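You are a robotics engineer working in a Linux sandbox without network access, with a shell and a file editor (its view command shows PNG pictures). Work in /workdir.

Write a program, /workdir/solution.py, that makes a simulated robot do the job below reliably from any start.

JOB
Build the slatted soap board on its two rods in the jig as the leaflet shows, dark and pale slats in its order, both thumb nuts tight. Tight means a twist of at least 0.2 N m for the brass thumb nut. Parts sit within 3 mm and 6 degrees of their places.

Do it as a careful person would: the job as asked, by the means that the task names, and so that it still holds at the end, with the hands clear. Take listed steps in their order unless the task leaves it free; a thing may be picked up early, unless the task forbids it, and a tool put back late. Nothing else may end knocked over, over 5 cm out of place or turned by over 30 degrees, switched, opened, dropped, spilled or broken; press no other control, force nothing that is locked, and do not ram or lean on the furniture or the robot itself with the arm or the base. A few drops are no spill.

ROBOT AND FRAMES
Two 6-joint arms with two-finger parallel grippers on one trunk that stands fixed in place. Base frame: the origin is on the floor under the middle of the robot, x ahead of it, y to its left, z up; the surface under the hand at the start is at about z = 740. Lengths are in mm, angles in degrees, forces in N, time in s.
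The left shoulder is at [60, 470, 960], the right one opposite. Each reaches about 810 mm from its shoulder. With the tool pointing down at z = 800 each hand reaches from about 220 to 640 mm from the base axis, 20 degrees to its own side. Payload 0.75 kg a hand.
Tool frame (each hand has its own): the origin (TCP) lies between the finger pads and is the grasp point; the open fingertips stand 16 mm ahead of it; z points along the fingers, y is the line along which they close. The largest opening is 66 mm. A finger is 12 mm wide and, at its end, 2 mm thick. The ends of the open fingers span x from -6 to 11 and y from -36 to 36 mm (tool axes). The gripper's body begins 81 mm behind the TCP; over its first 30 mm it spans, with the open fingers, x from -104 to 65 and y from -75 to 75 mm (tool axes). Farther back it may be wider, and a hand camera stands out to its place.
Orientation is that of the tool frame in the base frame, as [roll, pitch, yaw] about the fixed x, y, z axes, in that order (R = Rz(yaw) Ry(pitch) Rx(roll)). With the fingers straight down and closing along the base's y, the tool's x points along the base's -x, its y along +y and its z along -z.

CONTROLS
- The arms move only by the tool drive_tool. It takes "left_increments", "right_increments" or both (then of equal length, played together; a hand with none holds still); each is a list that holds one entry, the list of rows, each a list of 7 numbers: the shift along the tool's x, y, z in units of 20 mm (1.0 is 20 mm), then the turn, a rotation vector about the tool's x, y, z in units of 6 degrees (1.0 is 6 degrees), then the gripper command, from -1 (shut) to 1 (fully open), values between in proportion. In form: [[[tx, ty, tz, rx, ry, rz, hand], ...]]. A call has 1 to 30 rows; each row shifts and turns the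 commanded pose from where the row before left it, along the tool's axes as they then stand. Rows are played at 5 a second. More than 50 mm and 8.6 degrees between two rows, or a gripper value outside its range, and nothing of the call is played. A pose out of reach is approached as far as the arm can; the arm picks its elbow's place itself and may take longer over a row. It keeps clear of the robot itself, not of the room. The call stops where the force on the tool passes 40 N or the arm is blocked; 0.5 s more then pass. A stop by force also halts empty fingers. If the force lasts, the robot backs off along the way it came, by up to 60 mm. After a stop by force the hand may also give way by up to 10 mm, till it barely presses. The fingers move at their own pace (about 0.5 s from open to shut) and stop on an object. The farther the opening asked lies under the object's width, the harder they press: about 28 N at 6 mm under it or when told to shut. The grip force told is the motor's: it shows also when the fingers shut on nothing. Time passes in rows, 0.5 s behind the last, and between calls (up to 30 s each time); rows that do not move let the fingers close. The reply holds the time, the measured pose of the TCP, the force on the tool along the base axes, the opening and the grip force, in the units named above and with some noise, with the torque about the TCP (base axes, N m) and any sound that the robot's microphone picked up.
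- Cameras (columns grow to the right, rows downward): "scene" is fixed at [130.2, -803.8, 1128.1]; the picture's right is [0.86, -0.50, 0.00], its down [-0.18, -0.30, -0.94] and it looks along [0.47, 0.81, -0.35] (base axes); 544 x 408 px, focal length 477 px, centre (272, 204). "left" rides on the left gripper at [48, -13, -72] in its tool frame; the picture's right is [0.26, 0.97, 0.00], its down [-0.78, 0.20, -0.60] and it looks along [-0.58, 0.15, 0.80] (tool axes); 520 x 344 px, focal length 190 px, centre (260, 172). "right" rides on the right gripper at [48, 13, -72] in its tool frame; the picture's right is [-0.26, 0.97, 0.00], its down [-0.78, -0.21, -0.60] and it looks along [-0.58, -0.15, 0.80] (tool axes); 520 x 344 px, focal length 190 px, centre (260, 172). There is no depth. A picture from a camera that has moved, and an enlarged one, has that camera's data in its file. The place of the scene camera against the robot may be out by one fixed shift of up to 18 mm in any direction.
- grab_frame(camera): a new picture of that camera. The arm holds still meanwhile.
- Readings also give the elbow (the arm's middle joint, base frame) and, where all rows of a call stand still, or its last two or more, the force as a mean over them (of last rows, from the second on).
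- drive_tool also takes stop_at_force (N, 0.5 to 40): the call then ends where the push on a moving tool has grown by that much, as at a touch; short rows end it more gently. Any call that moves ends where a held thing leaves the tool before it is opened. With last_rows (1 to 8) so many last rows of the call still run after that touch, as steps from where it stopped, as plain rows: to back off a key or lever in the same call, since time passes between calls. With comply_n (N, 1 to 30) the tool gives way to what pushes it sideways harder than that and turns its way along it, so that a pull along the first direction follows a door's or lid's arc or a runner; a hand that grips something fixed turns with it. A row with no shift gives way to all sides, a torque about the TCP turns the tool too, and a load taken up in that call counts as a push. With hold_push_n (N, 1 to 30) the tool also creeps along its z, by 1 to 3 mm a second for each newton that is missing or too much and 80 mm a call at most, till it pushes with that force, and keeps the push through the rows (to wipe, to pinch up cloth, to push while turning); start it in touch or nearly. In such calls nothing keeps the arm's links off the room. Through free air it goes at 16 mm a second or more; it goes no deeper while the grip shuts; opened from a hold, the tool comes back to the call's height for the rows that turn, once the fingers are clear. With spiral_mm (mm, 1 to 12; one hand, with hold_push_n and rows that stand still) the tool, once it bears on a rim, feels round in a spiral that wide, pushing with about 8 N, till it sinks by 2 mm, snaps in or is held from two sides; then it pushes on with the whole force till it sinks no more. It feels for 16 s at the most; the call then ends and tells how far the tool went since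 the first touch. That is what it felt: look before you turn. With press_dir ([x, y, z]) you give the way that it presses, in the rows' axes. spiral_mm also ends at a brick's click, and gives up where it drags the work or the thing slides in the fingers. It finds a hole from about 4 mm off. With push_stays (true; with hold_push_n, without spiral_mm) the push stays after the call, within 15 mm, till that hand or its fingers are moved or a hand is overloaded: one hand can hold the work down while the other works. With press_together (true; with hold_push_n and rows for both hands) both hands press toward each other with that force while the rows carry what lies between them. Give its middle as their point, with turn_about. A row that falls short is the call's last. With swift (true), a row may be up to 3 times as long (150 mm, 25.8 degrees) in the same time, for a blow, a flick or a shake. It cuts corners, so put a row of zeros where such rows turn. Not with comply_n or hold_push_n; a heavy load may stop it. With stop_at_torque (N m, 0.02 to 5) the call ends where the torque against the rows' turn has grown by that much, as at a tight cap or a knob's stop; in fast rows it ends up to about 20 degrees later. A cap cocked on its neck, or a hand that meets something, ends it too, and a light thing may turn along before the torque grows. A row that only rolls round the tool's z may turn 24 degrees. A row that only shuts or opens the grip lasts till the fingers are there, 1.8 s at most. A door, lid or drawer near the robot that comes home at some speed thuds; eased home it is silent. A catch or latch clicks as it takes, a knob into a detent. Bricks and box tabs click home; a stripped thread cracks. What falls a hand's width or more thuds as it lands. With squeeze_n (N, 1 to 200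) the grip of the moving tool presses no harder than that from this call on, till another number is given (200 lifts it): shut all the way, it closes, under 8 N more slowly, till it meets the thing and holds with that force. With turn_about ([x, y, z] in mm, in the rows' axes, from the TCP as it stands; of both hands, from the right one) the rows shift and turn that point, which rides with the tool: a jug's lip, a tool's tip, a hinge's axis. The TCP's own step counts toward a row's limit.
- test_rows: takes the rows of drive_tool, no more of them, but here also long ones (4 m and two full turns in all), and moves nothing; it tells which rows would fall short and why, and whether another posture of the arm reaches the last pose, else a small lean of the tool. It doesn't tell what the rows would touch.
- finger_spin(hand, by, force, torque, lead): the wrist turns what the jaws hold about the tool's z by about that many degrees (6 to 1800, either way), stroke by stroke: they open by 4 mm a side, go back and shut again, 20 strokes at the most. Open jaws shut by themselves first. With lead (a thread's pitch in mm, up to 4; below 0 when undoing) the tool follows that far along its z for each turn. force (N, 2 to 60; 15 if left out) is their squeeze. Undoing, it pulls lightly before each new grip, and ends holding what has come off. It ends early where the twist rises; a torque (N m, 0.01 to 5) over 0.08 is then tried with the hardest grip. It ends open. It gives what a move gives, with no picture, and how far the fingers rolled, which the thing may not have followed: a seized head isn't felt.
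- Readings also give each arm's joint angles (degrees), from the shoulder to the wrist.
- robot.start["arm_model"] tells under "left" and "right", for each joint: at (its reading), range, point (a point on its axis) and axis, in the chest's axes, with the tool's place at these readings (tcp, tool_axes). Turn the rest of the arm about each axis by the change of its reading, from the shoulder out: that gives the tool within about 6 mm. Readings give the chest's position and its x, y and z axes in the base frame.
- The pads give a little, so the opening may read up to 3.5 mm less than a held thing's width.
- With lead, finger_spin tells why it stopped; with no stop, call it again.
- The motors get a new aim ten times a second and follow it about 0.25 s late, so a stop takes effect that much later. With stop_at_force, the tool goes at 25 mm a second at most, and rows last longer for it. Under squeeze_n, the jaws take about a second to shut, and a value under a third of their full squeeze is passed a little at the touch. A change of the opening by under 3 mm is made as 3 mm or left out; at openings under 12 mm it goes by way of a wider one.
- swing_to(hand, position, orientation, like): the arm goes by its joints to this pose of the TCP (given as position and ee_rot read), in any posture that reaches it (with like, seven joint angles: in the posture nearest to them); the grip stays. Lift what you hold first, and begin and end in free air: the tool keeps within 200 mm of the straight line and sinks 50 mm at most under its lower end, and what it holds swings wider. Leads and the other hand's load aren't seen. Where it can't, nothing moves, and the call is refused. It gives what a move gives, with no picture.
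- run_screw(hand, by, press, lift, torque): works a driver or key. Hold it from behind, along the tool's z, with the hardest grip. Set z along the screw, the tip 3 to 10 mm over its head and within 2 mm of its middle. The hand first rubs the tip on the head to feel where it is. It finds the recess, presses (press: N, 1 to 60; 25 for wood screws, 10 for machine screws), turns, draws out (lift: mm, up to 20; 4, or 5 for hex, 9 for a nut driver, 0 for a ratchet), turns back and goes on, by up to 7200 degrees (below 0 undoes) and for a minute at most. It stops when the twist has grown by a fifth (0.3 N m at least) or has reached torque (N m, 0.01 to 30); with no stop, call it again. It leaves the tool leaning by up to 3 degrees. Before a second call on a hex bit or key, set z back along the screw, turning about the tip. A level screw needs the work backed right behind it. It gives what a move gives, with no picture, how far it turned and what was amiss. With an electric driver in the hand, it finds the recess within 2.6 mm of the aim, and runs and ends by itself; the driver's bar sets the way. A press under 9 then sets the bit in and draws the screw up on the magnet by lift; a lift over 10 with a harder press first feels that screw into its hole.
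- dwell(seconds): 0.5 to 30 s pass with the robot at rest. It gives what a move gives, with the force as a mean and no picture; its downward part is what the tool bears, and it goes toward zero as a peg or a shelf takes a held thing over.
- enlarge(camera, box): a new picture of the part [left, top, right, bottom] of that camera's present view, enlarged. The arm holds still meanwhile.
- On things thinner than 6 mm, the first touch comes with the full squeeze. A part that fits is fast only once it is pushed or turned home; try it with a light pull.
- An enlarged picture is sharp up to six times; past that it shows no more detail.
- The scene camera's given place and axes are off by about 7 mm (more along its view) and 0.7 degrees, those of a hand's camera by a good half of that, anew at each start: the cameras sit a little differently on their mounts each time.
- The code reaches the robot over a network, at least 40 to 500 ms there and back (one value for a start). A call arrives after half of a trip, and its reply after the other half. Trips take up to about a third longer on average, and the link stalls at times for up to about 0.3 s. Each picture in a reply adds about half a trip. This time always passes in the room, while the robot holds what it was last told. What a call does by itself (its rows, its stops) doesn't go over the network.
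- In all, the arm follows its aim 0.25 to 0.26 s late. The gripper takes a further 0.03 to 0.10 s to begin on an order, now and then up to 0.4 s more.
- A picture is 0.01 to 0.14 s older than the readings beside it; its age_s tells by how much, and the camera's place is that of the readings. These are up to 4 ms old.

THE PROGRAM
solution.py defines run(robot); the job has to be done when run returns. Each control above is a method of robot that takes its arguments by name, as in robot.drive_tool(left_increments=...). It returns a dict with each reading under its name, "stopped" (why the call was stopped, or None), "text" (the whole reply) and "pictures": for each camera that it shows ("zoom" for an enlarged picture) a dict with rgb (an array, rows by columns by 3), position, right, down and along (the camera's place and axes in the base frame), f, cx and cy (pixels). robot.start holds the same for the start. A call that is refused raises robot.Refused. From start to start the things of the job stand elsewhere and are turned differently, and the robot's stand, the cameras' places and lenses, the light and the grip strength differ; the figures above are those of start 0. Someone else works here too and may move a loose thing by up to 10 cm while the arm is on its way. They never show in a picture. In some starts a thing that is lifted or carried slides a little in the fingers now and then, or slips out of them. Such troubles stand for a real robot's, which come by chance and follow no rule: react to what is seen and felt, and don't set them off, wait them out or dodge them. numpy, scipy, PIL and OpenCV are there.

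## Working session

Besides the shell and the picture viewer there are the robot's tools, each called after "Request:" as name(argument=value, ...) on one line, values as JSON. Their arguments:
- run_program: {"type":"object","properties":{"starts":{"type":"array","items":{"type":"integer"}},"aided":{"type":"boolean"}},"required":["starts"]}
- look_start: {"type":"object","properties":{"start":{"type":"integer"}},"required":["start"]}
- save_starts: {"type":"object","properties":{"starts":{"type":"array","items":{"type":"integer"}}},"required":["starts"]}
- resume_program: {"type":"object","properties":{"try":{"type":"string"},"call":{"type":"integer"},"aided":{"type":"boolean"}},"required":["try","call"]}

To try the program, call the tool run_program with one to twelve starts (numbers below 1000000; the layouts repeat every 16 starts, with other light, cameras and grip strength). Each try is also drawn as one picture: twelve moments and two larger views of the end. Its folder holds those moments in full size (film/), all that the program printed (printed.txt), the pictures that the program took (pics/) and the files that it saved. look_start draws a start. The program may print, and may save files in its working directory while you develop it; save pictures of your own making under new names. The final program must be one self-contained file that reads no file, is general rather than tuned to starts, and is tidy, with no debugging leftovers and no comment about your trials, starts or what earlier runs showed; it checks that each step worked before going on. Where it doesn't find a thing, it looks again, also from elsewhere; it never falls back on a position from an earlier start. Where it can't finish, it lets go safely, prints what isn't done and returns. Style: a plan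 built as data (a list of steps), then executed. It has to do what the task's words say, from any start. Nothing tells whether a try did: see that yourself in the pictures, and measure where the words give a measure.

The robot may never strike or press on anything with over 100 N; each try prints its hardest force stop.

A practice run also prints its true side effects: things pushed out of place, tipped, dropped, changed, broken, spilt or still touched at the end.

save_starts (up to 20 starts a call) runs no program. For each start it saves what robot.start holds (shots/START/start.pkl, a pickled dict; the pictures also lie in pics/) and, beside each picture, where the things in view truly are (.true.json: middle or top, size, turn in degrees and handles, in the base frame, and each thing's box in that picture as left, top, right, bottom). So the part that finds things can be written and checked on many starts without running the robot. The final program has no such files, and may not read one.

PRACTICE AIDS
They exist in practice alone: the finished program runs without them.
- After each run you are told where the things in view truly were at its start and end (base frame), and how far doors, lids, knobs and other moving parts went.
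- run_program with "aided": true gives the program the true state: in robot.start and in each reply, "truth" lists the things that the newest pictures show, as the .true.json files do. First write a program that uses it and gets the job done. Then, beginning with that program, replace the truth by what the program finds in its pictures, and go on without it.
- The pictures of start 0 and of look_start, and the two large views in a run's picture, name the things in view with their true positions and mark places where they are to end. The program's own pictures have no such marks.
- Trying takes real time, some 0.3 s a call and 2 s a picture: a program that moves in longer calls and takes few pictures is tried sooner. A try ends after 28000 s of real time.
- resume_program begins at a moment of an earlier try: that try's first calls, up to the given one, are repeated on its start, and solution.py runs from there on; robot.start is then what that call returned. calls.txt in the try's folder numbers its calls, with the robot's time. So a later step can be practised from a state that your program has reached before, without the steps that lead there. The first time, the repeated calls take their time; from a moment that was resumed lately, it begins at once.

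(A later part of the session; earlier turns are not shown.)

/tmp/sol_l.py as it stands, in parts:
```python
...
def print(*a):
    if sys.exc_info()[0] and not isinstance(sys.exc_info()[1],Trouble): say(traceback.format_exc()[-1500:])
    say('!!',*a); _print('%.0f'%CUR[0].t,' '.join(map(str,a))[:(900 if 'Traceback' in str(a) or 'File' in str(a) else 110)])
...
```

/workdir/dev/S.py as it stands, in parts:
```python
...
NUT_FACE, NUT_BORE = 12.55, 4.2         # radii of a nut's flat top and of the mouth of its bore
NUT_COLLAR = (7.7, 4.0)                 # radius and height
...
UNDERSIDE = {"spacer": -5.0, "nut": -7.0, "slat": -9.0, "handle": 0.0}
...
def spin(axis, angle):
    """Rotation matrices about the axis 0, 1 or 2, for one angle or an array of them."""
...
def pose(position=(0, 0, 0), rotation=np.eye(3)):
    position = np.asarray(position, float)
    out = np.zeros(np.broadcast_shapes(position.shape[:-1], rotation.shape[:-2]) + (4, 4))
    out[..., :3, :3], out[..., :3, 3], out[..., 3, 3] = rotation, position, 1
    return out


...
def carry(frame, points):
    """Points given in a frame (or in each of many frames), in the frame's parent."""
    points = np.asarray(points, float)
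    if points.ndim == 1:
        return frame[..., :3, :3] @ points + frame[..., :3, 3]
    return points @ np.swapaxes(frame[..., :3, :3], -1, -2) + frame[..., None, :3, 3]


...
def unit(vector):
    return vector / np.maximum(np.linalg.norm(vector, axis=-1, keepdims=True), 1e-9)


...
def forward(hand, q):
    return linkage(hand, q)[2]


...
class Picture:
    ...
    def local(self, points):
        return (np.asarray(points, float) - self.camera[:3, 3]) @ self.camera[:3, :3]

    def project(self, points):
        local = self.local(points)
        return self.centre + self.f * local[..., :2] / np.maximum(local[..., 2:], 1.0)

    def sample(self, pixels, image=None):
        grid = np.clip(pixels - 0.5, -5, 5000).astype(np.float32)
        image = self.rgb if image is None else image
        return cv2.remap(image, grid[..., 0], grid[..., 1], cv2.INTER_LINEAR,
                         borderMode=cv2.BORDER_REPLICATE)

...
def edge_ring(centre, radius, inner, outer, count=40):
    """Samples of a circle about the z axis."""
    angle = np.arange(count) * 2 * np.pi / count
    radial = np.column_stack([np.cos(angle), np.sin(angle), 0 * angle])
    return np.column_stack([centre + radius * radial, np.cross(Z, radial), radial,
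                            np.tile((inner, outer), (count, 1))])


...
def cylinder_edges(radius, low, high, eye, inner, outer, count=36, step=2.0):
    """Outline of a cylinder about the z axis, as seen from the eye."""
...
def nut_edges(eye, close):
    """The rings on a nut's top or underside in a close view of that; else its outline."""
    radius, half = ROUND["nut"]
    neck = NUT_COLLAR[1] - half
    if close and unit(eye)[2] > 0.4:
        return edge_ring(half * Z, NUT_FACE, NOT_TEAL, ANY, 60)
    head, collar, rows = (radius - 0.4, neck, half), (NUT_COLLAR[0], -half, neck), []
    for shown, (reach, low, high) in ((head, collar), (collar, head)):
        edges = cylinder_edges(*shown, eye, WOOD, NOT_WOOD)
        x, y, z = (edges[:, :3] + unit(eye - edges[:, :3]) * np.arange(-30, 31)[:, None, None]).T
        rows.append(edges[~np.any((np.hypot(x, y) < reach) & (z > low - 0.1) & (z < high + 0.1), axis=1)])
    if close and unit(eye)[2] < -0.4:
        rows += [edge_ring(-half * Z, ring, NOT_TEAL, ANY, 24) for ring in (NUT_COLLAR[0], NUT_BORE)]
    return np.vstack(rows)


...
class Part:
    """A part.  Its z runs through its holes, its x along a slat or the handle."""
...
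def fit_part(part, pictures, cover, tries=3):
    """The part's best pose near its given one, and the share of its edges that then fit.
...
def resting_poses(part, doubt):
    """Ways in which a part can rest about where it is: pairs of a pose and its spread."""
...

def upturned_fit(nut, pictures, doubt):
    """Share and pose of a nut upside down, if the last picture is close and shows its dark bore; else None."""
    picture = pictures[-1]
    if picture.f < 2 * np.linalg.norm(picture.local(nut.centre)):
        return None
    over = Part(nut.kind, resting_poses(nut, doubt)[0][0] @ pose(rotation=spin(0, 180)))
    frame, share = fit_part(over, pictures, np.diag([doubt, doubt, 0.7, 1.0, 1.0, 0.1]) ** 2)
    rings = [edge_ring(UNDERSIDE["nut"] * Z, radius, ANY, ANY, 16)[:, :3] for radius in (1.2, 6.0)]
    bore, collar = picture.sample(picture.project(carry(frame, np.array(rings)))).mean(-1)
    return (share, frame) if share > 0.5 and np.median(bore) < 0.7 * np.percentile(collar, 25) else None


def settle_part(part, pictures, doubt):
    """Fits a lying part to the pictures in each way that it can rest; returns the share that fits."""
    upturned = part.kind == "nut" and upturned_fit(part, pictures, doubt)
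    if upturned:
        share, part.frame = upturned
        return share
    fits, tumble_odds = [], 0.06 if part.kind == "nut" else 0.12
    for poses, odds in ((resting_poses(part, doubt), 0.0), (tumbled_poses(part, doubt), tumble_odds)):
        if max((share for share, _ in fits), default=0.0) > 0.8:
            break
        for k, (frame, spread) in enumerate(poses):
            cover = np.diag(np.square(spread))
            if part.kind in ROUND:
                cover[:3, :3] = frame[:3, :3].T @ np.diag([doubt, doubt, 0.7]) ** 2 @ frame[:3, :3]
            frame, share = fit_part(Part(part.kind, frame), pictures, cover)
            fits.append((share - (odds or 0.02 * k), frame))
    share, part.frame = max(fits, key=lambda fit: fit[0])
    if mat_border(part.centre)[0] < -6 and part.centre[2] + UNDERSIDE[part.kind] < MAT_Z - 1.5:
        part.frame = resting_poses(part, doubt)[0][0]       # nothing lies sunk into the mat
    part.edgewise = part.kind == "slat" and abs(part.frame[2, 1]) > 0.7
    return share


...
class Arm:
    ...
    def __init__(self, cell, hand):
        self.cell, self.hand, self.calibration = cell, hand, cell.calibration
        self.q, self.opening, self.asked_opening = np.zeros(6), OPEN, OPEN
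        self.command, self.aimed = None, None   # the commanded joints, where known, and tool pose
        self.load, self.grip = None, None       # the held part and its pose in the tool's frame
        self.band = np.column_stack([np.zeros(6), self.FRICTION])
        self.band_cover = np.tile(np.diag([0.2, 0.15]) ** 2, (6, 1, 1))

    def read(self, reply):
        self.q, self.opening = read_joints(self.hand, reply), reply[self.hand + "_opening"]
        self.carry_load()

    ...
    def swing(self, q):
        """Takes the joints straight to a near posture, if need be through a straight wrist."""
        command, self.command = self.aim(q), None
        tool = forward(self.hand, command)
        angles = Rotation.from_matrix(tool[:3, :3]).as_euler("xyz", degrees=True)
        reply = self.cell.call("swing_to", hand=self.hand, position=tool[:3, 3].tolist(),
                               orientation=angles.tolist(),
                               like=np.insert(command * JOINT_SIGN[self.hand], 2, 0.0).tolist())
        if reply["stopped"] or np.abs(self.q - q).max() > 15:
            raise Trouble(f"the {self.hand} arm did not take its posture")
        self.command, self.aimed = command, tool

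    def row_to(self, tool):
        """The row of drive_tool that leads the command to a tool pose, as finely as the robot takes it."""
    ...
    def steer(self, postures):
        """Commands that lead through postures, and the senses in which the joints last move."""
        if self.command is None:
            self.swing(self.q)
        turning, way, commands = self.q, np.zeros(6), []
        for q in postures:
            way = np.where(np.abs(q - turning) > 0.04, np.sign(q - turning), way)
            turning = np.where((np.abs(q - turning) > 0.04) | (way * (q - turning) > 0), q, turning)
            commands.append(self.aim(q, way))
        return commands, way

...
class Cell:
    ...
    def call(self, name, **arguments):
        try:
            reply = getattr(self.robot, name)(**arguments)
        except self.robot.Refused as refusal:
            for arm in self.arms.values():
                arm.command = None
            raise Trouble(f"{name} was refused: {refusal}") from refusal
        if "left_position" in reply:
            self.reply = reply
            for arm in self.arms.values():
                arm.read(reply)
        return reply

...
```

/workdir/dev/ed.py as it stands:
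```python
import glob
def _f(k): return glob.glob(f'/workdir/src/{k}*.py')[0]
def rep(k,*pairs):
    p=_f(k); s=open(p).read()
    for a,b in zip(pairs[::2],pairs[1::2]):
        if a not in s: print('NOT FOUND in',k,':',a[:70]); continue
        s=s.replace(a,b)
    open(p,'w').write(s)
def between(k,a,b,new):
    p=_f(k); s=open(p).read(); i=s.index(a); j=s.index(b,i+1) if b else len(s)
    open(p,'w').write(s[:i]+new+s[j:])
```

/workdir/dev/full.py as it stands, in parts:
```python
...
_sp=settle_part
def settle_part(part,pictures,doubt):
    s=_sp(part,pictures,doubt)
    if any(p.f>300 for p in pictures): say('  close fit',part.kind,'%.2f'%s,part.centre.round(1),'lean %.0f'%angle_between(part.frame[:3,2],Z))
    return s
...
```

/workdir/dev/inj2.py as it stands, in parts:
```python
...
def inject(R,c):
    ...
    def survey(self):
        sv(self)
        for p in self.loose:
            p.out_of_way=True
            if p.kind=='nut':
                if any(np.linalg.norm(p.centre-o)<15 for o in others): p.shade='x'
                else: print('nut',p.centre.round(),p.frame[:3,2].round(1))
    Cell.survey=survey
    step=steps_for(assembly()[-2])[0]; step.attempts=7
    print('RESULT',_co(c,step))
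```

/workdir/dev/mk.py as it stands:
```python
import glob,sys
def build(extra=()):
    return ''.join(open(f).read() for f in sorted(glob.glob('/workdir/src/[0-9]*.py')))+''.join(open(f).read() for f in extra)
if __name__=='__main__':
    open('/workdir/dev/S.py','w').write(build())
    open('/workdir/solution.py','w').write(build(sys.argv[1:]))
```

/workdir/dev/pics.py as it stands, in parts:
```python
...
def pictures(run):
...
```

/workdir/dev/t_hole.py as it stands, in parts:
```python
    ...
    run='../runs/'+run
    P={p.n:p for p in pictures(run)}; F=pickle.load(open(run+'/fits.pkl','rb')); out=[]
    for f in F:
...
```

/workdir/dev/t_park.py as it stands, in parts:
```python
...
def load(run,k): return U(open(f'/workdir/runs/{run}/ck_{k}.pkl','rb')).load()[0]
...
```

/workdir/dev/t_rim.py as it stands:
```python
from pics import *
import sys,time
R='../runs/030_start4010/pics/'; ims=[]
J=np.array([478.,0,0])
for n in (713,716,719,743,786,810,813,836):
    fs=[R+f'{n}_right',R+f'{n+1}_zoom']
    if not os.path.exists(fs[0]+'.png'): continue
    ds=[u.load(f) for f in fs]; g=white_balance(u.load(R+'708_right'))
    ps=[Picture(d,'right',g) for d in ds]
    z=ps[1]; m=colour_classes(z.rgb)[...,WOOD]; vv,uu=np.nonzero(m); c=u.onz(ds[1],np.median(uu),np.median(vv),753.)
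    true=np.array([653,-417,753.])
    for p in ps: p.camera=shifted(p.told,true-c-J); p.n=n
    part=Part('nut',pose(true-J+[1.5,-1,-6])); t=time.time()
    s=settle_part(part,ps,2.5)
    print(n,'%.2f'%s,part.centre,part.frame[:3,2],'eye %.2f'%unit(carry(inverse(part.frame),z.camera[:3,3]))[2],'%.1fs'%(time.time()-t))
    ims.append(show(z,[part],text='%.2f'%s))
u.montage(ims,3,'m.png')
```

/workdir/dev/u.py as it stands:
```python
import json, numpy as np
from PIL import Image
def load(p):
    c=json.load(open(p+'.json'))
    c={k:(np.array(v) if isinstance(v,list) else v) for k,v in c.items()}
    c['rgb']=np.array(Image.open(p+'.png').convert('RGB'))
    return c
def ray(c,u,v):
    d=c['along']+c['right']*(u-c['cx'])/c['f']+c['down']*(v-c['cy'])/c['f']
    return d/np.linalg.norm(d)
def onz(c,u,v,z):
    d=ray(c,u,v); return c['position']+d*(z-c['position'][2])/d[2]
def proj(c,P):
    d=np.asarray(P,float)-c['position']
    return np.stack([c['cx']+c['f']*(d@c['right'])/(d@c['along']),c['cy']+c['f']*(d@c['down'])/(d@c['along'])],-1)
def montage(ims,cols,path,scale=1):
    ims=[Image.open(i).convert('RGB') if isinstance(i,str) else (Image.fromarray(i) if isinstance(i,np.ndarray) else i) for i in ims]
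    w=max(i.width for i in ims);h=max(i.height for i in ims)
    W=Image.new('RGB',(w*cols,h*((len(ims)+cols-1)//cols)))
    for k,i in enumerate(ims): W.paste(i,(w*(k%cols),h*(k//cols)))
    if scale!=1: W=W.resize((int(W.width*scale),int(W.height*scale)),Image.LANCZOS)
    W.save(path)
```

```bash
cd /workdir/dev; python3 - <<'E'
from ed import *
rep('40','''    head, collar, rows = (radius - 0.4, neck, half), (NUT_COLLAR[0], -half, neck), []
''','''    head, collar, rows = (radius - 0.4, neck, half), (NUT_COLLAR[0], -half, neck), []
    underside = close and unit(eye)[2] < -0.4
''','''        edges = cylinder_edges(*shown, eye, WOOD, NOT_WOOD)
''','''        edges = cylinder_edges(*shown, eye, *((NOT_TEAL, ANY) if underside else (WOOD, NOT_WOOD)))
''','''    if close and unit(eye)[2] < -0.4:
        rows +=''','''    if underside:
        rows +=''')
rep('50','''        self.command, self.aimed = None, None   # the commanded joints, where known, and tool pose
''','''        self.command, self.aimed = None, None   # the commanded joints, where known, and tool pose
        self.guessed = False                    # whether these are a guess only
''','''        self.command, self.aimed = command, tool

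''','''        self.command, self.aimed, self.guessed = command, tool, False

    def anchor(self):
        """Makes the command known again; too near the robot itself that is refused, and it is guessed."""
        guess = (self.q, forward(self.hand, self.q)) if self.command is None else (self.command, self.aimed)
        try:
            self.swing(self.q)
        except Trouble:
            (self.command, self.aimed), self.guessed = guess, True

''','''        if self.command is None:
            self.swing(self.q)
        turning''','''        if self.command is None or self.guessed:
            self.anchor()
        turning''')
rep('60','''            for arm in self.arms.values():
                arm.command = None
            raise Trouble''','''            for arm in self.arms.values() if name == "drive_tool" else ():
                arm.command = None
            raise Trouble''')
E
python3 mk.py; cat > t_bore.py <<'E'
from pics import *
import sys
for run in sys.argv[1:]:
    run='../runs/'+run
    if not os.path.exists(run+'/fits.pkl'): continue
    F=pickle.load(open(run+'/fits.pkl','rb')); seen=set(); out=[]
    F=[f for f in F if f['kind']=='nut']
    if not F: continue
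    P={p.n:p for p in pictures(run)}
    for f in F:
        if f['n'] in seen: continue
        seen.add(f['n']); ps=[]
        try:
            for k,cam,bl in f['pics']:
                p=P[k]; p.camera=cam; p.blockers=bl; ps.append(p)
        except KeyError: continue
        fr=f['frame']
        if fr[2,2]>0: fr=fr@pose(rotation=spin(0,180))
        frame,share=fit_part(Part('nut',fr),ps,np.diag([2.5,2.5,.7,1,1,.1])**2); p=ps[-1]
        rings=[edge_ring(-7*Z,r,ANY,ANY,24)[:,:3] for r in (1.2,3.4,5.0,6.6)]
        c=p.sample(p.project(carry(frame,np.array(rings)))); d=np.linalg.norm(np.diff(c,axis=0),axis=-1)
        out.append('%d%s sh%.2f step%.0f/%.0f dark%.2f'%(f['n'],f['by'][0],share,np.median(d[1]-d[2]),np.median(d[1]-2*d[2]),np.median(c[0].mean(-1))/np.percentile(c[2:].mean(-1),25)))
    print(run[8:],' | '.join(out))
E
(OMP_NUM_THREADS=1 python3 t_bore.py 027_start2011 027_start2013 025_start1016 > /tmp/a.txt 2>&1 &) ; OMP_NUM_THREADS=1 python3 t_bore.py 032_start8 032_start1 032_start11 032_start4 031_start1 031_start11 027_start2015 025_start1017; sleep 1; cat /tmp/a.txt; python3 - <<'E'
import pickle
for name,k,r in pickle.load(open('/workdir/runs/032_start4/log.pkl','rb'))[0][-3:]:
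    print(name,r['stopped'],r['right_position'],r['right_joint angles'],r['text'][:260].replace('\n',' / '))
E
tail -9 ../runs/032_start4/calls.txt | tr '\n' ';'
```

```text
032_start8 24u sh0.59 step1/-7 dark1.28 | 52u sh0.44 step218/218 dark1.00 | 58m sh0.53 step258/246 dark0.38 | 61m sh0.54 step245/230 dark0.41 | 66s sh0.06 step1/-0 dark1.02 | 71s sh0.14 step4/-5 dark1.27 | 92u sh0.79 step72/65 dark0.16 | 135u sh0.80 step60/56 dark0.17 | 159u sh0.78 step69/66 dark0.16
032_start1 26u sh0.71 step-27/-81 dark1.24 | 56u sh0.75 step1/-28 dark1.56 | 62m sh0.56 step7/-24 dark1.82 | 67m sh0.36 step6/-29 dark1.68 | 72s sh0.56 step3/-11 dark1.51
032_start11 26u sh0.62 step6/-11 dark1.36 | 79u sh0.68 step15/-42 dark3.43 | 88m sh0.50 step-1/-9 dark1.41 | 93u sh0.66 step2/-28 dark1.79 | 100u sh0.77 step0/-15 dark1.29 | 108m sh0.46 step-2/-57 dark1.21 | 113m sh0.41 step-3/-51 dark1.24 | 119m sh0.42 step-0/-32 dark1.23 | 124m sh0.45 step-1/-48 dark1.24 | 129m sh0.43 step-2/-44 dark1.27 | 133m sh0.46 step-1/-48 dark1.27 | 137m sh0.45 step-1/-58 dark1.26 | 142s sh0.50 step1/-22 dark1.71
032_start4 25u sh0.72 step2/-20 dark1.65
031_start1 26u sh0.75 step-14/-52 dark1.46
031_start11 26u sh0.70 step4/-16 dark1.36
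027_start2015 492s sh0.77 step-6/-50 dark1.36 | 497m sh0.49 step3/-25 dark1.76 | 500m sh0.41 step2/-35 dark1.38 | 505s sh0.71 step-1/-33 dark1.36 | 508s sh0.55 step0/-34 dark1.48 | 603s sh0.56 step5/-30 dark1.51 | 609s sh0.51 step8/-13 dark1.76 | 614m sh0.43 step0/-16 dark1.70 | 619s sh0.73 step-9/-73 dark1.13 | 623s sh0.69 step4/-30 dark1.77 | 629m sh0.38 step2/-22 dark1.80 | 634m sh0.28 step2/-18 dark1.71 | 638m sh0.28 step5/-16 dark1.72 | 644m sh0.28 step6/-15 dark1.70 | 649s sh0.51 step5/-11 dark1.50 | 652s sh0.49 step2/-22 dark1.72 | 779s sh0.44 step7/-10 dark1.52 | 785s sh0.72 step-9/-64 dark1.25 | 825s sh0.43 step0/-21 dark1.65
025_start1017 475s sh0.71 step5/-24 dark1.77 | 480m sh0.59 step10/-37 dark1.78 | 483m sh0.46 step-19/-64 dark1.33 | 488s sh0.61 step1/-24 dark1.66 | 491s sh0.65 step-0/-35 dark1.47 | 586s sh0.62 step3/-24 dark1.68 | 592s sh0.54 step6/-14 dark1.62 | 597m sh0.50 step1/-15 dark1.69 | 602s sh0.75 step-6/-58 dark1.22 | 606s sh0.60 step2/-20 dark1.88 | 612m sh0.50 step1/-20 dark1.79 | 617m sh0.27 step1/-16 dark1.77 | 622s sh0.47 step7/-13 dark1.60 | 627s sh0.56 step5/-19 dark1.74 | 776s sh0.48 step6/-4 dark1.41 | 779s sh0.59 step5/-29 dark1.68 | 816s sh0.70 step1/-28 dark1.49
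drive_tool None [304.3, -138.5, 768.9] [71.4, 32.6, 0.0, 130.1, 68.6, -42.6, -24.9] time_s: 60.9 / left_position: [382.6, 292.1, 950.4] / left_ee_rot: [171.8, -33.4, 8.8] / left_contact_force: [1.1, 0.0, -0.2] / left_wrist_torque: [-0.02, 0.06, 0.0] / left_opening: 66.1 / left_gripper_force: 0.1 / left_joint angles: [38.3, -9.6, 0.0, 129.6, 147.6, -34.4, 6
drive_tool None [303.5, -137.4, 769.2] [71.5, 32.6, 0.0, 130.1, 68.4, -42.6, -24.7] time_s: 62.3 / left_position: [382.6, 292.1, 950.4] / left_ee_rot: [171.8, -33.4, 8.8] / left_contact_force: [-0.1, -0.4, 0.6] / left_wrist_torque: [-0.05, 0.04, 0.0] / left_opening: 66.1 / left_gripper_force: 0.0 / left_joint angles: [38.3, -9.6, 0.0, 129.6, 147.6, -34.4, 
drive_tool None [282.4, -140.3, 788.3] [75.1, 27.8, 0.0, 132.9, 73.9, -42.6, -27.5] time_s: 63.3 / left_position: [382.6, 292.1, 950.4] / left_ee_rot: [171.8, -33.4, 8.8] / left_contact_force: [0.3, -0.5, 0.9] / left_wrist_torque: [-0.01, 0.01, 0.05] / left_opening: 66.1 / left_gripper_force: 0.0 / left_joint angles: [38.3, -9.6, 0.0, 129.6, 147.6, -34.4, 
24 47.1 s grab_frame;25 47.5 s enlarge;26 49.6 s drive_tool;27 50.4 s drive_tool;28 57.2 s drive_tool;29 59.0 s drive_tool;30 60.9 s drive_tool;31 62.3 s drive_tool;32 63.3 s drive_tool;
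```

```bash
cd /workdir/dev; python3 - <<'E'
from ed import *
between('40','def upturned_fit','def settle_part','''def upturned_pose(nut, pictures, doubt):
    """The pose of a nut upside down, if the last picture is close and shows its bore's sharp rim; else None."""
    picture = pictures[-1]
    if picture.f < 2 * np.linalg.norm(picture.local(nut.centre)):
        return None
    over = Part(nut.kind, resting_poses(nut, doubt)[0][0] @ pose(rotation=spin(0, 180)))
    frame, _ = fit_part(over, pictures, np.diag([doubt, doubt, 0.7, 1.0, 1.0, 0.1]) ** 2)
    rings = [edge_ring(UNDERSIDE["nut"] * Z, NUT_BORE + out, ANY, ANY, 24)[:, :3] for out in (-0.8, 0.8, 2.4)]
    colours = picture.sample(picture.project(carry(frame, np.array(rings))))
    across, beside = np.linalg.norm(np.diff(colours, axis=0), axis=-1)
    return frame if np.median(across - 2 * beside) > 20 else None


''')
rep('40','''    upturned = part.kind == "nut" and upturned_fit(part, pictures, doubt)
    if upturned:
        share, part.frame = upturned
        return share
''','''    upturned = upturned_pose(part, pictures, doubt) if part.kind == "nut" else None
    if upturned is not None:
        part.frame = upturned
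        return 1.0
''')
s=open('inj2.py').read().replace('step.attempts=7','step.attempts=5'); open('inj2.py','w').write(s)
E
python3 mk.py logrobot.py full.py inj2.py; OMP_NUM_THREADS=1 python3 t_rim.py; python3 - <<'E'
import pickle
r=pickle.load(open('/workdir/runs/032_start4/log.pkl','rb'))[0][-1][2]
print([l for l in r['text'].split('\n') if not l.startswith(('left_','right_','chest'))])
E
```

```text
713 0.77 [ 176.04 -416.81  752.16] [-1.    0.07  0.03] eye -0.28 0.8s
716 0.90 [ 176.59 -417.11  752.72] [-1.    0.07  0.03] eye 0.43 0.8s
719 0.61 [ 174.45 -416.97  753.69] [-1.    0.08  0.02] eye 0.10 1.0s
743 0.72 [ 175.77 -416.65  753.36] [-1.    0.07  0.01] eye -0.02 0.9s
786 0.82 [ 176.18 -416.69  752.43] [-1.    0.07  0.03] eye -0.24 0.8s
810 0.58 [ 175.16 -416.75  753.44] [-1.    0.07 -0.  ] eye 0.10 1.0s
813 0.64 [ 175.41 -416.86  752.23] [-1.    0.08  0.01] eye -0.09 1.0s
836 0.73 [ 175.88 -415.98  753.01] [-1.    0.08  0.01] eye 0.03 1.0s
['time_s: 63.3', "right hand out of reach, approached as far as the arm can: row 2 (row 2: the arm would meet the robot's body; short by 6.0 mm and 0.0 degrees)", "right joints allow a turn about the tool's z of: [0.0, 0.0]"]
```

Request:
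run_program(starts=[8,4,2,7])

```text
start 8: the program ran to its end; ended at 281 s after 161 calls; force stops 0; side effects: db rail tipped; db rail was pushed out of place; picture: runs/033_start8/film.png
truly, at the start (base frame, mm): slat spacer middle [524.0, -205.0, 753.0], turned -51.0 degrees; slat spacer middle [382.0, -297.0, 750.0], turned -176.0 degrees; pale ash slat middle [548.0, 193.0, 757.0], turned 0.0 degrees; slat spacer middle [425.0, -332.0, 753.0], turned -40.0 degrees; slat spacer middle [666.0, -222.0, 753.0], turned 9.0 degrees; dark teak slat middle [548.0, 85.0, 757.0], turned 0.0 degrees; slat spacer middle [701.0, -359.0, 753.0], turned -148.0 degrees; slat spacer middle [423.0, -281.0, 753.0], turned -39.0 degrees; dark teak slat middle [548.0, 301.0, 757.0], turned 0.0 degrees; slat spacer middle [649.0, -77.0, 753.0], turned 89.0 degrees; slat spacer middle [490.0, -419.0, 753.0], turned 29.0 degrees; pale ash slat middle [548.0, 247.0, 757.0], turned 0.0 degrees; slat spacer middle [405.0, -386.0, 753.0], turned 80.0 degrees; slat spacer middle [520.0, -117.0, 753.0], turned -94.0 degrees; dark teak slat middle [548.0, 139.0, 757.0], turned 0.0 degrees; steel hanging handle middle [458.0, -100.0, 763.0], turned -90.0 degrees
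truly, at the end (base frame, mm): slat spacer middle [524.0, -205.0, 753.0], turned -51.0 degrees; slat spacer middle [383.0, -297.0, 750.0], turned -176.0 degrees; pale ash slat middle [548.0, 194.0, 757.0], turned 0.0 degrees; slat spacer middle [425.0, -332.0, 753.0], turned -40.0 degrees; slat spacer middle [666.0, -222.0, 753.0], turned 9.0 degrees; dark teak slat middle [543.0, 136.0, 757.0], turned 4.0 degrees; slat spacer middle [701.0, -359.0, 753.0], turned -148.0 degrees; slat spacer middle [423.0, -281.0, 753.0], turned -39.0 degrees; dark teak slat middle [548.0, 301.0, 757.0], turned 0.0 degrees; slat spacer middle [649.0, -77.0, 753.0], turned 89.0 degrees; slat spacer middle [490.0, -419.0, 753.0], turned 29.0 degrees; pale ash slat middle [548.0, 247.0, 757.0], turned 0.0 degrees; slat spacer middle [405.0, -386.0, 753.0], turned 80.0 degrees; slat spacer middle [520.0, -117.0, 753.0], turned -94.0 degrees; dark teak slat middle [546.0, 163.0, 757.0], turned 3.0 degrees; steel hanging handle middle [458.0, -100.0, 763.0], turned -90.0 degrees
66 INJECTED 140 [-160.  130.  784.]
100 nut [-173.  123.  754.] [-0. -0.  1.]
106 put a thumb nut on the right rod: the nut lies otherwise
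152 put a thumb nut on the right rod: the nut is not where it was
182 nut [-73. 152. 754.] [ 0. -0.  1.]
245 put a thumb nut on the right rod: the nut does not go on the rod
247 put a thumb nut on the right rod: an arm was stopped: stopped in row 8 (right hand): the held thing left the t
281 nut [167.  -4. 753.] [-1.  -0.1  0. ]
281 put a thumb nut on the right rod: no nut is to be had
281 RESULT False
281 call 143 heard: thud

start 4: the program ran to its end; ended at 151 s after 82 calls; force stops 0; side effects: none; picture: runs/033_start4/film.png
truly, at the start (base frame, mm): slat spacer middle [342.0, -300.0, 753.0], turned 157.0 degrees; slat spacer middle [614.0, -326.0, 750.0], turned 46.0 degrees; pale ash slat middle [448.0, 143.0, 757.0], turned 0.0 degrees; slat spacer middle [475.0, -441.0, 753.0], turned 157.0 degrees; slat spacer middle [585.0, -155.0, 753.0], turned -41.0 degrees; dark teak slat middle [445.0, 20.0, 757.0], turned -177.0 degrees; slat spacer middle [356.0, -433.0, 753.0], turned 53.0 degrees; slat spacer middle [318.0, -465.0, 753.0], turned 99.0 degrees; dark teak slat middle [448.0, 251.0, 757.0], turned 0.0 degrees; slat spacer middle [571.0, -351.0, 753.0], turned 141.0 degrees; slat spacer middle [306.0, -374.0, 753.0], turned 144.0 degrees; pale ash slat middle [448.0, 197.0, 757.0], turned 0.0 degrees; slat spacer middle [295.0, -291.0, 753.0], turned -104.0 degrees; slat spacer middle [519.0, -127.0, 753.0], turned 24.0 degrees; dark teak slat middle [448.0, 89.0, 757.0], turned 0.0 degrees; steel hanging handle middle [358.0, -150.0, 763.0], turned -90.0 degrees
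truly, at the end (base frame, mm): slat spacer middle [342.0, -300.0, 753.0], turned 157.0 degrees; slat spacer middle [614.0, -326.0, 750.0], turned 46.0 degrees; pale ash slat middle [448.0, 143.0, 757.0], turned 0.0 degrees; slat spacer middle [475.0, -441.0, 753.0], turned 157.0 degrees; slat spacer middle [585.0, -155.0, 753.0], turned -41.0 degrees; dark teak slat middle [445.0, 20.0, 757.0], turned -177.0 degrees; slat spacer middle [356.0, -433.0, 753.0], turned 53.0 degrees; slat spacer middle [318.0, -465.0, 753.0], turned 99.0 degrees; dark teak slat middle [448.0, 251.0, 757.0], turned 0.0 degrees; slat spacer middle [571.0, -351.0, 753.0], turned 141.0 degrees; slat spacer middle [306.0, -374.0, 753.0], turned 144.0 degrees; pale ash slat middle [448.0, 197.0, 757.0], turned 0.0 degrees; slat spacer middle [295.0, -291.0, 753.0], turned -104.0 degrees; slat spacer middle [519.0, -127.0, 753.0], turned 24.0 degrees; dark teak slat middle [448.0, 89.0, 757.0], turned 0.0 degrees; steel hanging handle middle [358.0, -150.0, 763.0], turned -90.0 degrees
65 INJECTED 90 [-160.    5.  764.]
98 nut [-164.    3.  761.] [ 0.9  0.5 -0. ]
112 put a thumb nut on the right rod: the nut lies otherwise
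150 RESULT True

start 2: the program ran to its end; ended at 143 s after 74 calls; force stops 0; side effects: none; picture: runs/033_start2/film.png
truly, at the start (base frame, mm): slat spacer middle [552.0, -98.0, 753.0], turned -33.0 degrees; slat spacer middle [582.0, -296.0, 753.0], turned 9.0 degrees; pale ash slat middle [448.0, 243.0, 757.0], turned 0.0 degrees; slat spacer middle [531.0, -358.0, 753.0], turned -177.0 degrees; slat spacer middle [598.0, -187.0, 753.0], turned 129.0 degrees; dark teak slat middle [448.0, 135.0, 757.0], turned 0.0 degrees; slat spacer middle [465.0, -294.0, 753.0], turned 33.0 degrees; slat spacer middle [291.0, -298.0, 753.0], turned -11.0 degrees; dark teak slat middle [448.0, 351.0, 757.0], turned 0.0 degrees; slat spacer middle [507.0, -242.0, 753.0], turned -159.0 degrees; slat spacer middle [312.0, -129.0, 753.0], turned -31.0 degrees; pale ash slat middle [448.0, 297.0, 757.0], turned 0.0 degrees; slat spacer middle [405.0, -363.0, 753.0], turned -55.0 degrees; slat spacer middle [355.0, -199.0, 753.0], turned -86.0 degrees; dark teak slat middle [448.0, 189.0, 757.0], turned 0.0 degrees; steel hanging handle middle [358.0, -50.0, 763.0], turned -90.0 degrees
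truly, at the end (base frame, mm): slat spacer middle [552.0, -98.0, 753.0], turned -33.0 degrees; slat spacer middle [582.0, -296.0, 753.0], turned 9.0 degrees; pale ash slat middle [448.0, 243.0, 757.0], turned 0.0 degrees; slat spacer middle [531.0, -358.0, 753.0], turned -177.0 degrees; slat spacer middle [598.0, -187.0, 753.0], turned 129.0 degrees; dark teak slat middle [448.0, 135.0, 757.0], turned 0.0 degrees; slat spacer middle [465.0, -294.0, 753.0], turned 33.0 degrees; slat spacer middle [291.0, -298.0, 753.0], turned -11.0 degrees; dark teak slat middle [448.0, 351.0, 757.0], turned 0.0 degrees; slat spacer middle [507.0, -242.0, 753.0], turned -159.0 degrees; slat spacer middle [312.0, -129.0, 753.0], turned -31.0 degrees; pale ash slat middle [448.0, 297.0, 757.0], turned 0.0 degrees; slat spacer middle [405.0, -363.0, 753.0], turned -55.0 degrees; slat spacer middle [355.0, -199.0, 753.0], turned -86.0 degrees; dark teak slat middle [448.0, 189.0, 757.0], turned 0.0 degrees; steel hanging handle middle [358.0, -50.0, 763.0], turned -90.0 degrees
72 INJECTED 90 [-60. 130. 764.]
100 nut [-62. 131. 761.] [-0.9 -0.5 -0. ]
142 RESULT True

start 7: the program ran to its end; ended at 185 s after 81 calls; force stops 0; side effects: none; picture: runs/033_start7/film.png
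truly, at the start (base frame, mm): slat spacer middle [645.0, -176.0, 753.0], turned 173.0 degrees; slat spacer middle [617.0, -385.0, 753.0], turned 56.0 degrees; pale ash slat middle [498.0, 193.0, 757.0], turned 0.0 degrees; slat spacer middle [663.0, -454.0, 750.0], turned 29.0 degrees; slat spacer middle [432.0, -247.0, 753.0], turned 89.0 degrees; dark teak slat middle [498.0, 85.0, 757.0], turned 0.0 degrees; slat spacer middle [665.0, -253.0, 749.0], turned -2.0 degrees; slat spacer middle [574.0, -404.0, 753.0], turned -94.0 degrees; dark teak slat middle [500.0, 314.0, 757.0], turned 167.0 degrees; slat spacer middle [618.0, -102.0, 753.0], turned 117.0 degrees; slat spacer middle [525.0, -347.0, 753.0], turned -34.0 degrees; pale ash slat middle [498.0, 247.0, 757.0], turned 0.0 degrees; slat spacer middle [326.0, -187.0, 749.0], turned 102.0 degrees; slat spacer middle [434.0, -323.0, 753.0], turned -118.0 degrees; dark teak slat middle [498.0, 139.0, 757.0], turned 0.0 degrees; steel hanging handle middle [439.0, -96.0, 763.0], turned -120.0 degrees
truly, at the end (base frame, mm): slat spacer middle [645.0, -176.0, 753.0], turned 173.0 degrees; slat spacer middle [617.0, -385.0, 753.0], turned 56.0 degrees; pale ash slat middle [498.0, 193.0, 757.0], turned 0.0 degrees; slat spacer middle [664.0, -454.0, 750.0], turned 29.0 degrees; slat spacer middle [432.0, -247.0, 753.0], turned 89.0 degrees; dark teak slat middle [498.0, 85.0, 757.0], turned 0.0 degrees; slat spacer middle [665.0, -253.0, 749.0], turned -2.0 degrees; slat spacer middle [574.0, -404.0, 753.0], turned -94.0 degrees; dark teak slat middle [500.0, 314.0, 757.0], turned 167.0 degrees; slat spacer middle [618.0, -102.0, 753.0], turned 117.0 degrees; slat spacer middle [525.0, -347.0, 753.0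], turned -34.0 degrees; pale ash slat middle [498.0, 247.0, 757.0], turned 0.0 degrees; slat spacer middle [326.0, -187.0, 749.0], turned 102.0 degrees; slat spacer middle [434.0, -323.0, 753.0], turned -118.0 degrees; dark teak slat middle [498.0, 139.0, 757.0], turned 0.0 degrees; steel hanging handle middle [439.0, -96.0, 763.0], turned -120.0 degrees
94 INJECTED 140 [-135.  105.  844.]
134 nut [-162.   60.  755.] [-0.  0.  1.]
184 RESULT True
```

```bash
cd /workdir/runs; grep -v survey 033_start8/log.txt | cut -c1-170 | sed -n 7,60p; python3 - <<'E'
import pickle,numpy as np
L=pickle.load(open('/workdir/runs/033_start8/log.pkl','rb'))[0]
for n,(name,k,r) in enumerate(L,1):
    if 50<=n<=76 and 'right_position' in r:
        h='left' if 'left_increments' in k or k.get('hand')=='left' else 'right'
        rows=len(k[h+'_increments'][0]) if h+'_increments' in k else 0
        print(n,name[:5],h,rows,r['time_s'],r[h+'_position'],np.round(r[h+'_ee_rot']),np.round(r[h+'_contact_force']),r[h+'_opening'],np.round(r[h+'_joint angles']).astype(int).tolist(),[l[:110] for l in r['text'].split('\n') if 'reach' in l or 'stopped' in l or 'heard' in l])
E
```

```text
52 #28   held 24.6 [-0.   1.  -0.3]
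56 #29   swing right [25. 38. 74. 48. 10. 65.] [ 27.  37.  75.  50. -10.  60.]
66 #34 !! INJECTED 140 [-160.  130.  784.]
74 #36   swing right [ 11. -15. 108.  37. -10.  89.] [  9. -15. 109.  36.  10.  93.]
91 #47   swing right [ 24.  -5. 123.  77.  10. 109.] [ 25.  -5. 124.  79. -10. 108.]
100 #54 !! nut [-173.  123.  754.] [-0. -0.  1.]
100 #54 take nut right [-173.  123.  754.] tilt 38 cost 0.3
106 #57   close fit nut 1.00 [-173.7  122.1  755.9] lean 180
106 #57 !! put a thumb nut on the right rod: the nut lies otherwise
106 #57 take nut left [-174.  122.  756.] tilt 134 cost 6.2
111 #58   swing right [ 23.  24.  91.  77. -10. 115.] [ 22.  23.  92.  75.  10. 117.]
119 #63   close fit nut 1.00 [-172.9  121.2  755.7] lean 179
122 #64   settle 1 [ 0.6 -1.1  1.4]
123 #65   held 25.0 [ 0.8 -0.9 -0.1]
123 #65   shift to [-160.  130.  765.]
130 #69   grip nut 0.85 [-0.7  0.  -3.4] [-1.   0.4 -0. ] holes [[-170.5, 40.9, -127.6]]
137 #74   close fit nut 0.62 [-167.2  134.7  753.7] lean 1
137 #74 take nut right [-167.  135.  754.] tilt 38 cost 0.3
143 #75   swing left [-45.  24. 107.  -2. -10.  84.] [-45.  23. 107.   1.  10.  84.]
152 #80   close fit nut 0.00 [-167.2  134.7  755. ] lean 0
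152 #80 !! put a thumb nut on the right rod: the nut is not where it was
175 #92   swing right [ 25. -11. 130.  74.  10. 112.] [ 26. -11. 129.  77. -10. 110.]
182 #97 !! nut [-73. 152. 754.] [ 0. -0.  1.]
182 #97 take nut right [-73. 152. 754.] tilt 34 cost 1.1
191 #98   swing right [ 42.  43.  60.  81. -10. 107.] [ 42.  44.  59.  78.  10. 109.]
195 #102   close fit nut 1.00 [-73.1 152.  754.6] lean 0
198 #103   settle 1 [-0.3  1.1  1.4]
199 #104   held 25.0 [-0.3  0.5  0.6]
202 #105   swing right [ 41.  43.  67.  80.  10. 105.] [ 41.  42.  68.  82. -10. 104.]
206 #109   pin right [ 0.4 -0.5]
206 #109   grip nut 0.97 [ 0.  -0.2  1.1] [ 0.4 -1.3  0. ] holes [[-24.9, -0.4, 11.2]]
209 #110   settle 1 [-0.4  0.5 -1.1]
210 #112   grip nut 0.91 [-0.  -0.   0.4] [ 0.1 -0.5  0. ] holes [[1.8, -0.3, 0.1]]
215 #115   settle 2 [-0.2  0.6 -0.4]
217 #117   grip nut 0.93 [0. 0. 0.] [ 0.1 -0.4 -0. ] holes [[2.3, -0.4, 0.5]]
222 #120   settle 2 [-0.6  0.5 -1.6]
223 #122   grip nut 0.95 [ 0.   0.  -0.1] [ 0.1 -0.4 -0. ] holes [[2.2, -0.1, 0.7]]
227 #124   settle 1 [-0.4  0.7 -0.9]
228 #126   grip nut 0.95 [ 0.   0.  -0.2] [ 0.2 -0.2 -0. ] holes [[1.9, -0.2, 0.6]]
235 #130   settle 3 [-0.3  1.   0.3]
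236 #132   grip nut 0.98 [-0.  -0.   0.2] [ 0.1 -0.4  0. ] holes [[3.5, 0.2, 1.0]]
241 #135   settle 2 [-0.2  0.8  0.2]
243 #137   grip nut 1.00 [-0.   0.  -0.1] [ 0.2 -0.3 -0. ] holes [[2.6, 0.1, 1.1]]
245 #138 !! put a thumb nut on the right rod: the nut does not go on the rod
245 #138   shift to [-160.  130.  757.]
247 #139 !! put a thumb nut on the right rod: an arm was stopped: stopped in row 8 (right hand): the held thing left the tool; the commanded pose is now the measured one
255 #143   swing right [ 17.  17.  92.  84. -10. 101.] [ 16.  17.  93.  82.  10. 102.]
274 #156   swing right [ 29.  -9. 127.  66.  10. 122.] [ 30.  -9. 126.  66. -10. 123.]
281 #161 !! nut [167.  -4. 753.] [-1.  -0.1  0. ]
281 #161 !! put a thumb nut on the right rod: no nut is to be had
281 #161 !! RESULT False
281 #161 !! call 143 heard: thud
51 drive right 10 97.3 [358.6, -101.7, 948.9] [-179.  -34.    0.] [-3. -6. -3.] 65.5 [63, 15, 0, 98, 143, -55, 81] []
53 drive right 9 100.0 [557.3, -92.0, 949.8] [-179.  -35.    0.] [ 1.  1. -1.] 65.5 [44, 40, 0, 58, 153, -58, 53] []
55 drive right 10 105.7 [399.9, 20.0, 789.6] [-179.  -36.   -1.] [ 1.  1. -2.] 39.7 [66, 52, 0, 67, 138, -52, 90] []
58 drive right 15 111.3 [652.6, -253.8, 1007.9] [-161.  -66.   -8.] [-1.  1. -1.] 39.7 [23, 24, 0, 91, 77, -10, 115] []
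59 swing right 0 112.5 [624.9, -208.2, 992.1] [-152.  -59.    1.] [12.  5. -6.] 39.7 [22, 24, 0, 91, 73, 10, 118] []
60 drive right 12 115.5 [509.1, -502.9, 991.4] [-178.  -36.   14.] [ 0.  2. -1.] 39.7 [-12, 1, 0, 110, 27, 39, 137] []
61 drive left 14 119.1 [390.9, 11.3, 793.0] [178. -46.  16.] [ 1. -1. -2.] 39.9 [69, 53, 0, 70, 126, -63, 112] []
64 drive left 6 121.6 [393.0, 10.4, 764.4] [177. -47.  17.] [-0.  0. -1.] 39.9 [69, 57, 0, 69, 124, -61, 116] []
65 drive left 1 122.9 [393.1, 10.4, 764.7] [177. -47.  17.] [ 0. -1.  0.] 25.0 [69, 57, 0, 69, 124, -61, 116] []
66 drive left 30 129.6 [400.1, 28.5, 797.1] [-176.   74.  153.] [  4.  -8. -12.] 25.0 [63, 46, 0, 109, 39, -53, -15] []
67 drive left 1 130.4 [399.9, 28.0, 797.3] [-176.   74.  153.] [-2.  3.  0.] 25.0 [63, 46, 0, 109, 39, -53, -15] []
70 drive left 6 133.4 [405.2, 25.2, 768.7] [-177.   74.  152.] [-0. -2. -6.] 25.0 [62, 52, 0, 106, 36, -55, -13] []
71 drive left 1 134.7 [405.2, 25.1, 768.8] [-176.   74.  152.] [-1.  1.  1.] 35.9 [62, 52, 0, 106, 36, -55, -13] []
72 drive left 6 136.6 [370.9, 46.5, 787.1] [-176.   74.  152.] [ 1.  1. -5.] 35.9 [65, 46, 0, 115, 38, -59, -11] []
75 drive left 16 142.8 [465.6, 64.4, 912.2] [121.   7.  49.] [ 4. -4. -2.] 35.9 [45, 24, 0, 107, 2, -10, -84] []
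76 swing left 0 144.1 [436.5, 97.9, 861.1] [141.   3.  49.] [ 4. -2. -6.] 35.9 [45, 24, 0, 107, -2, 10, -83] []
```

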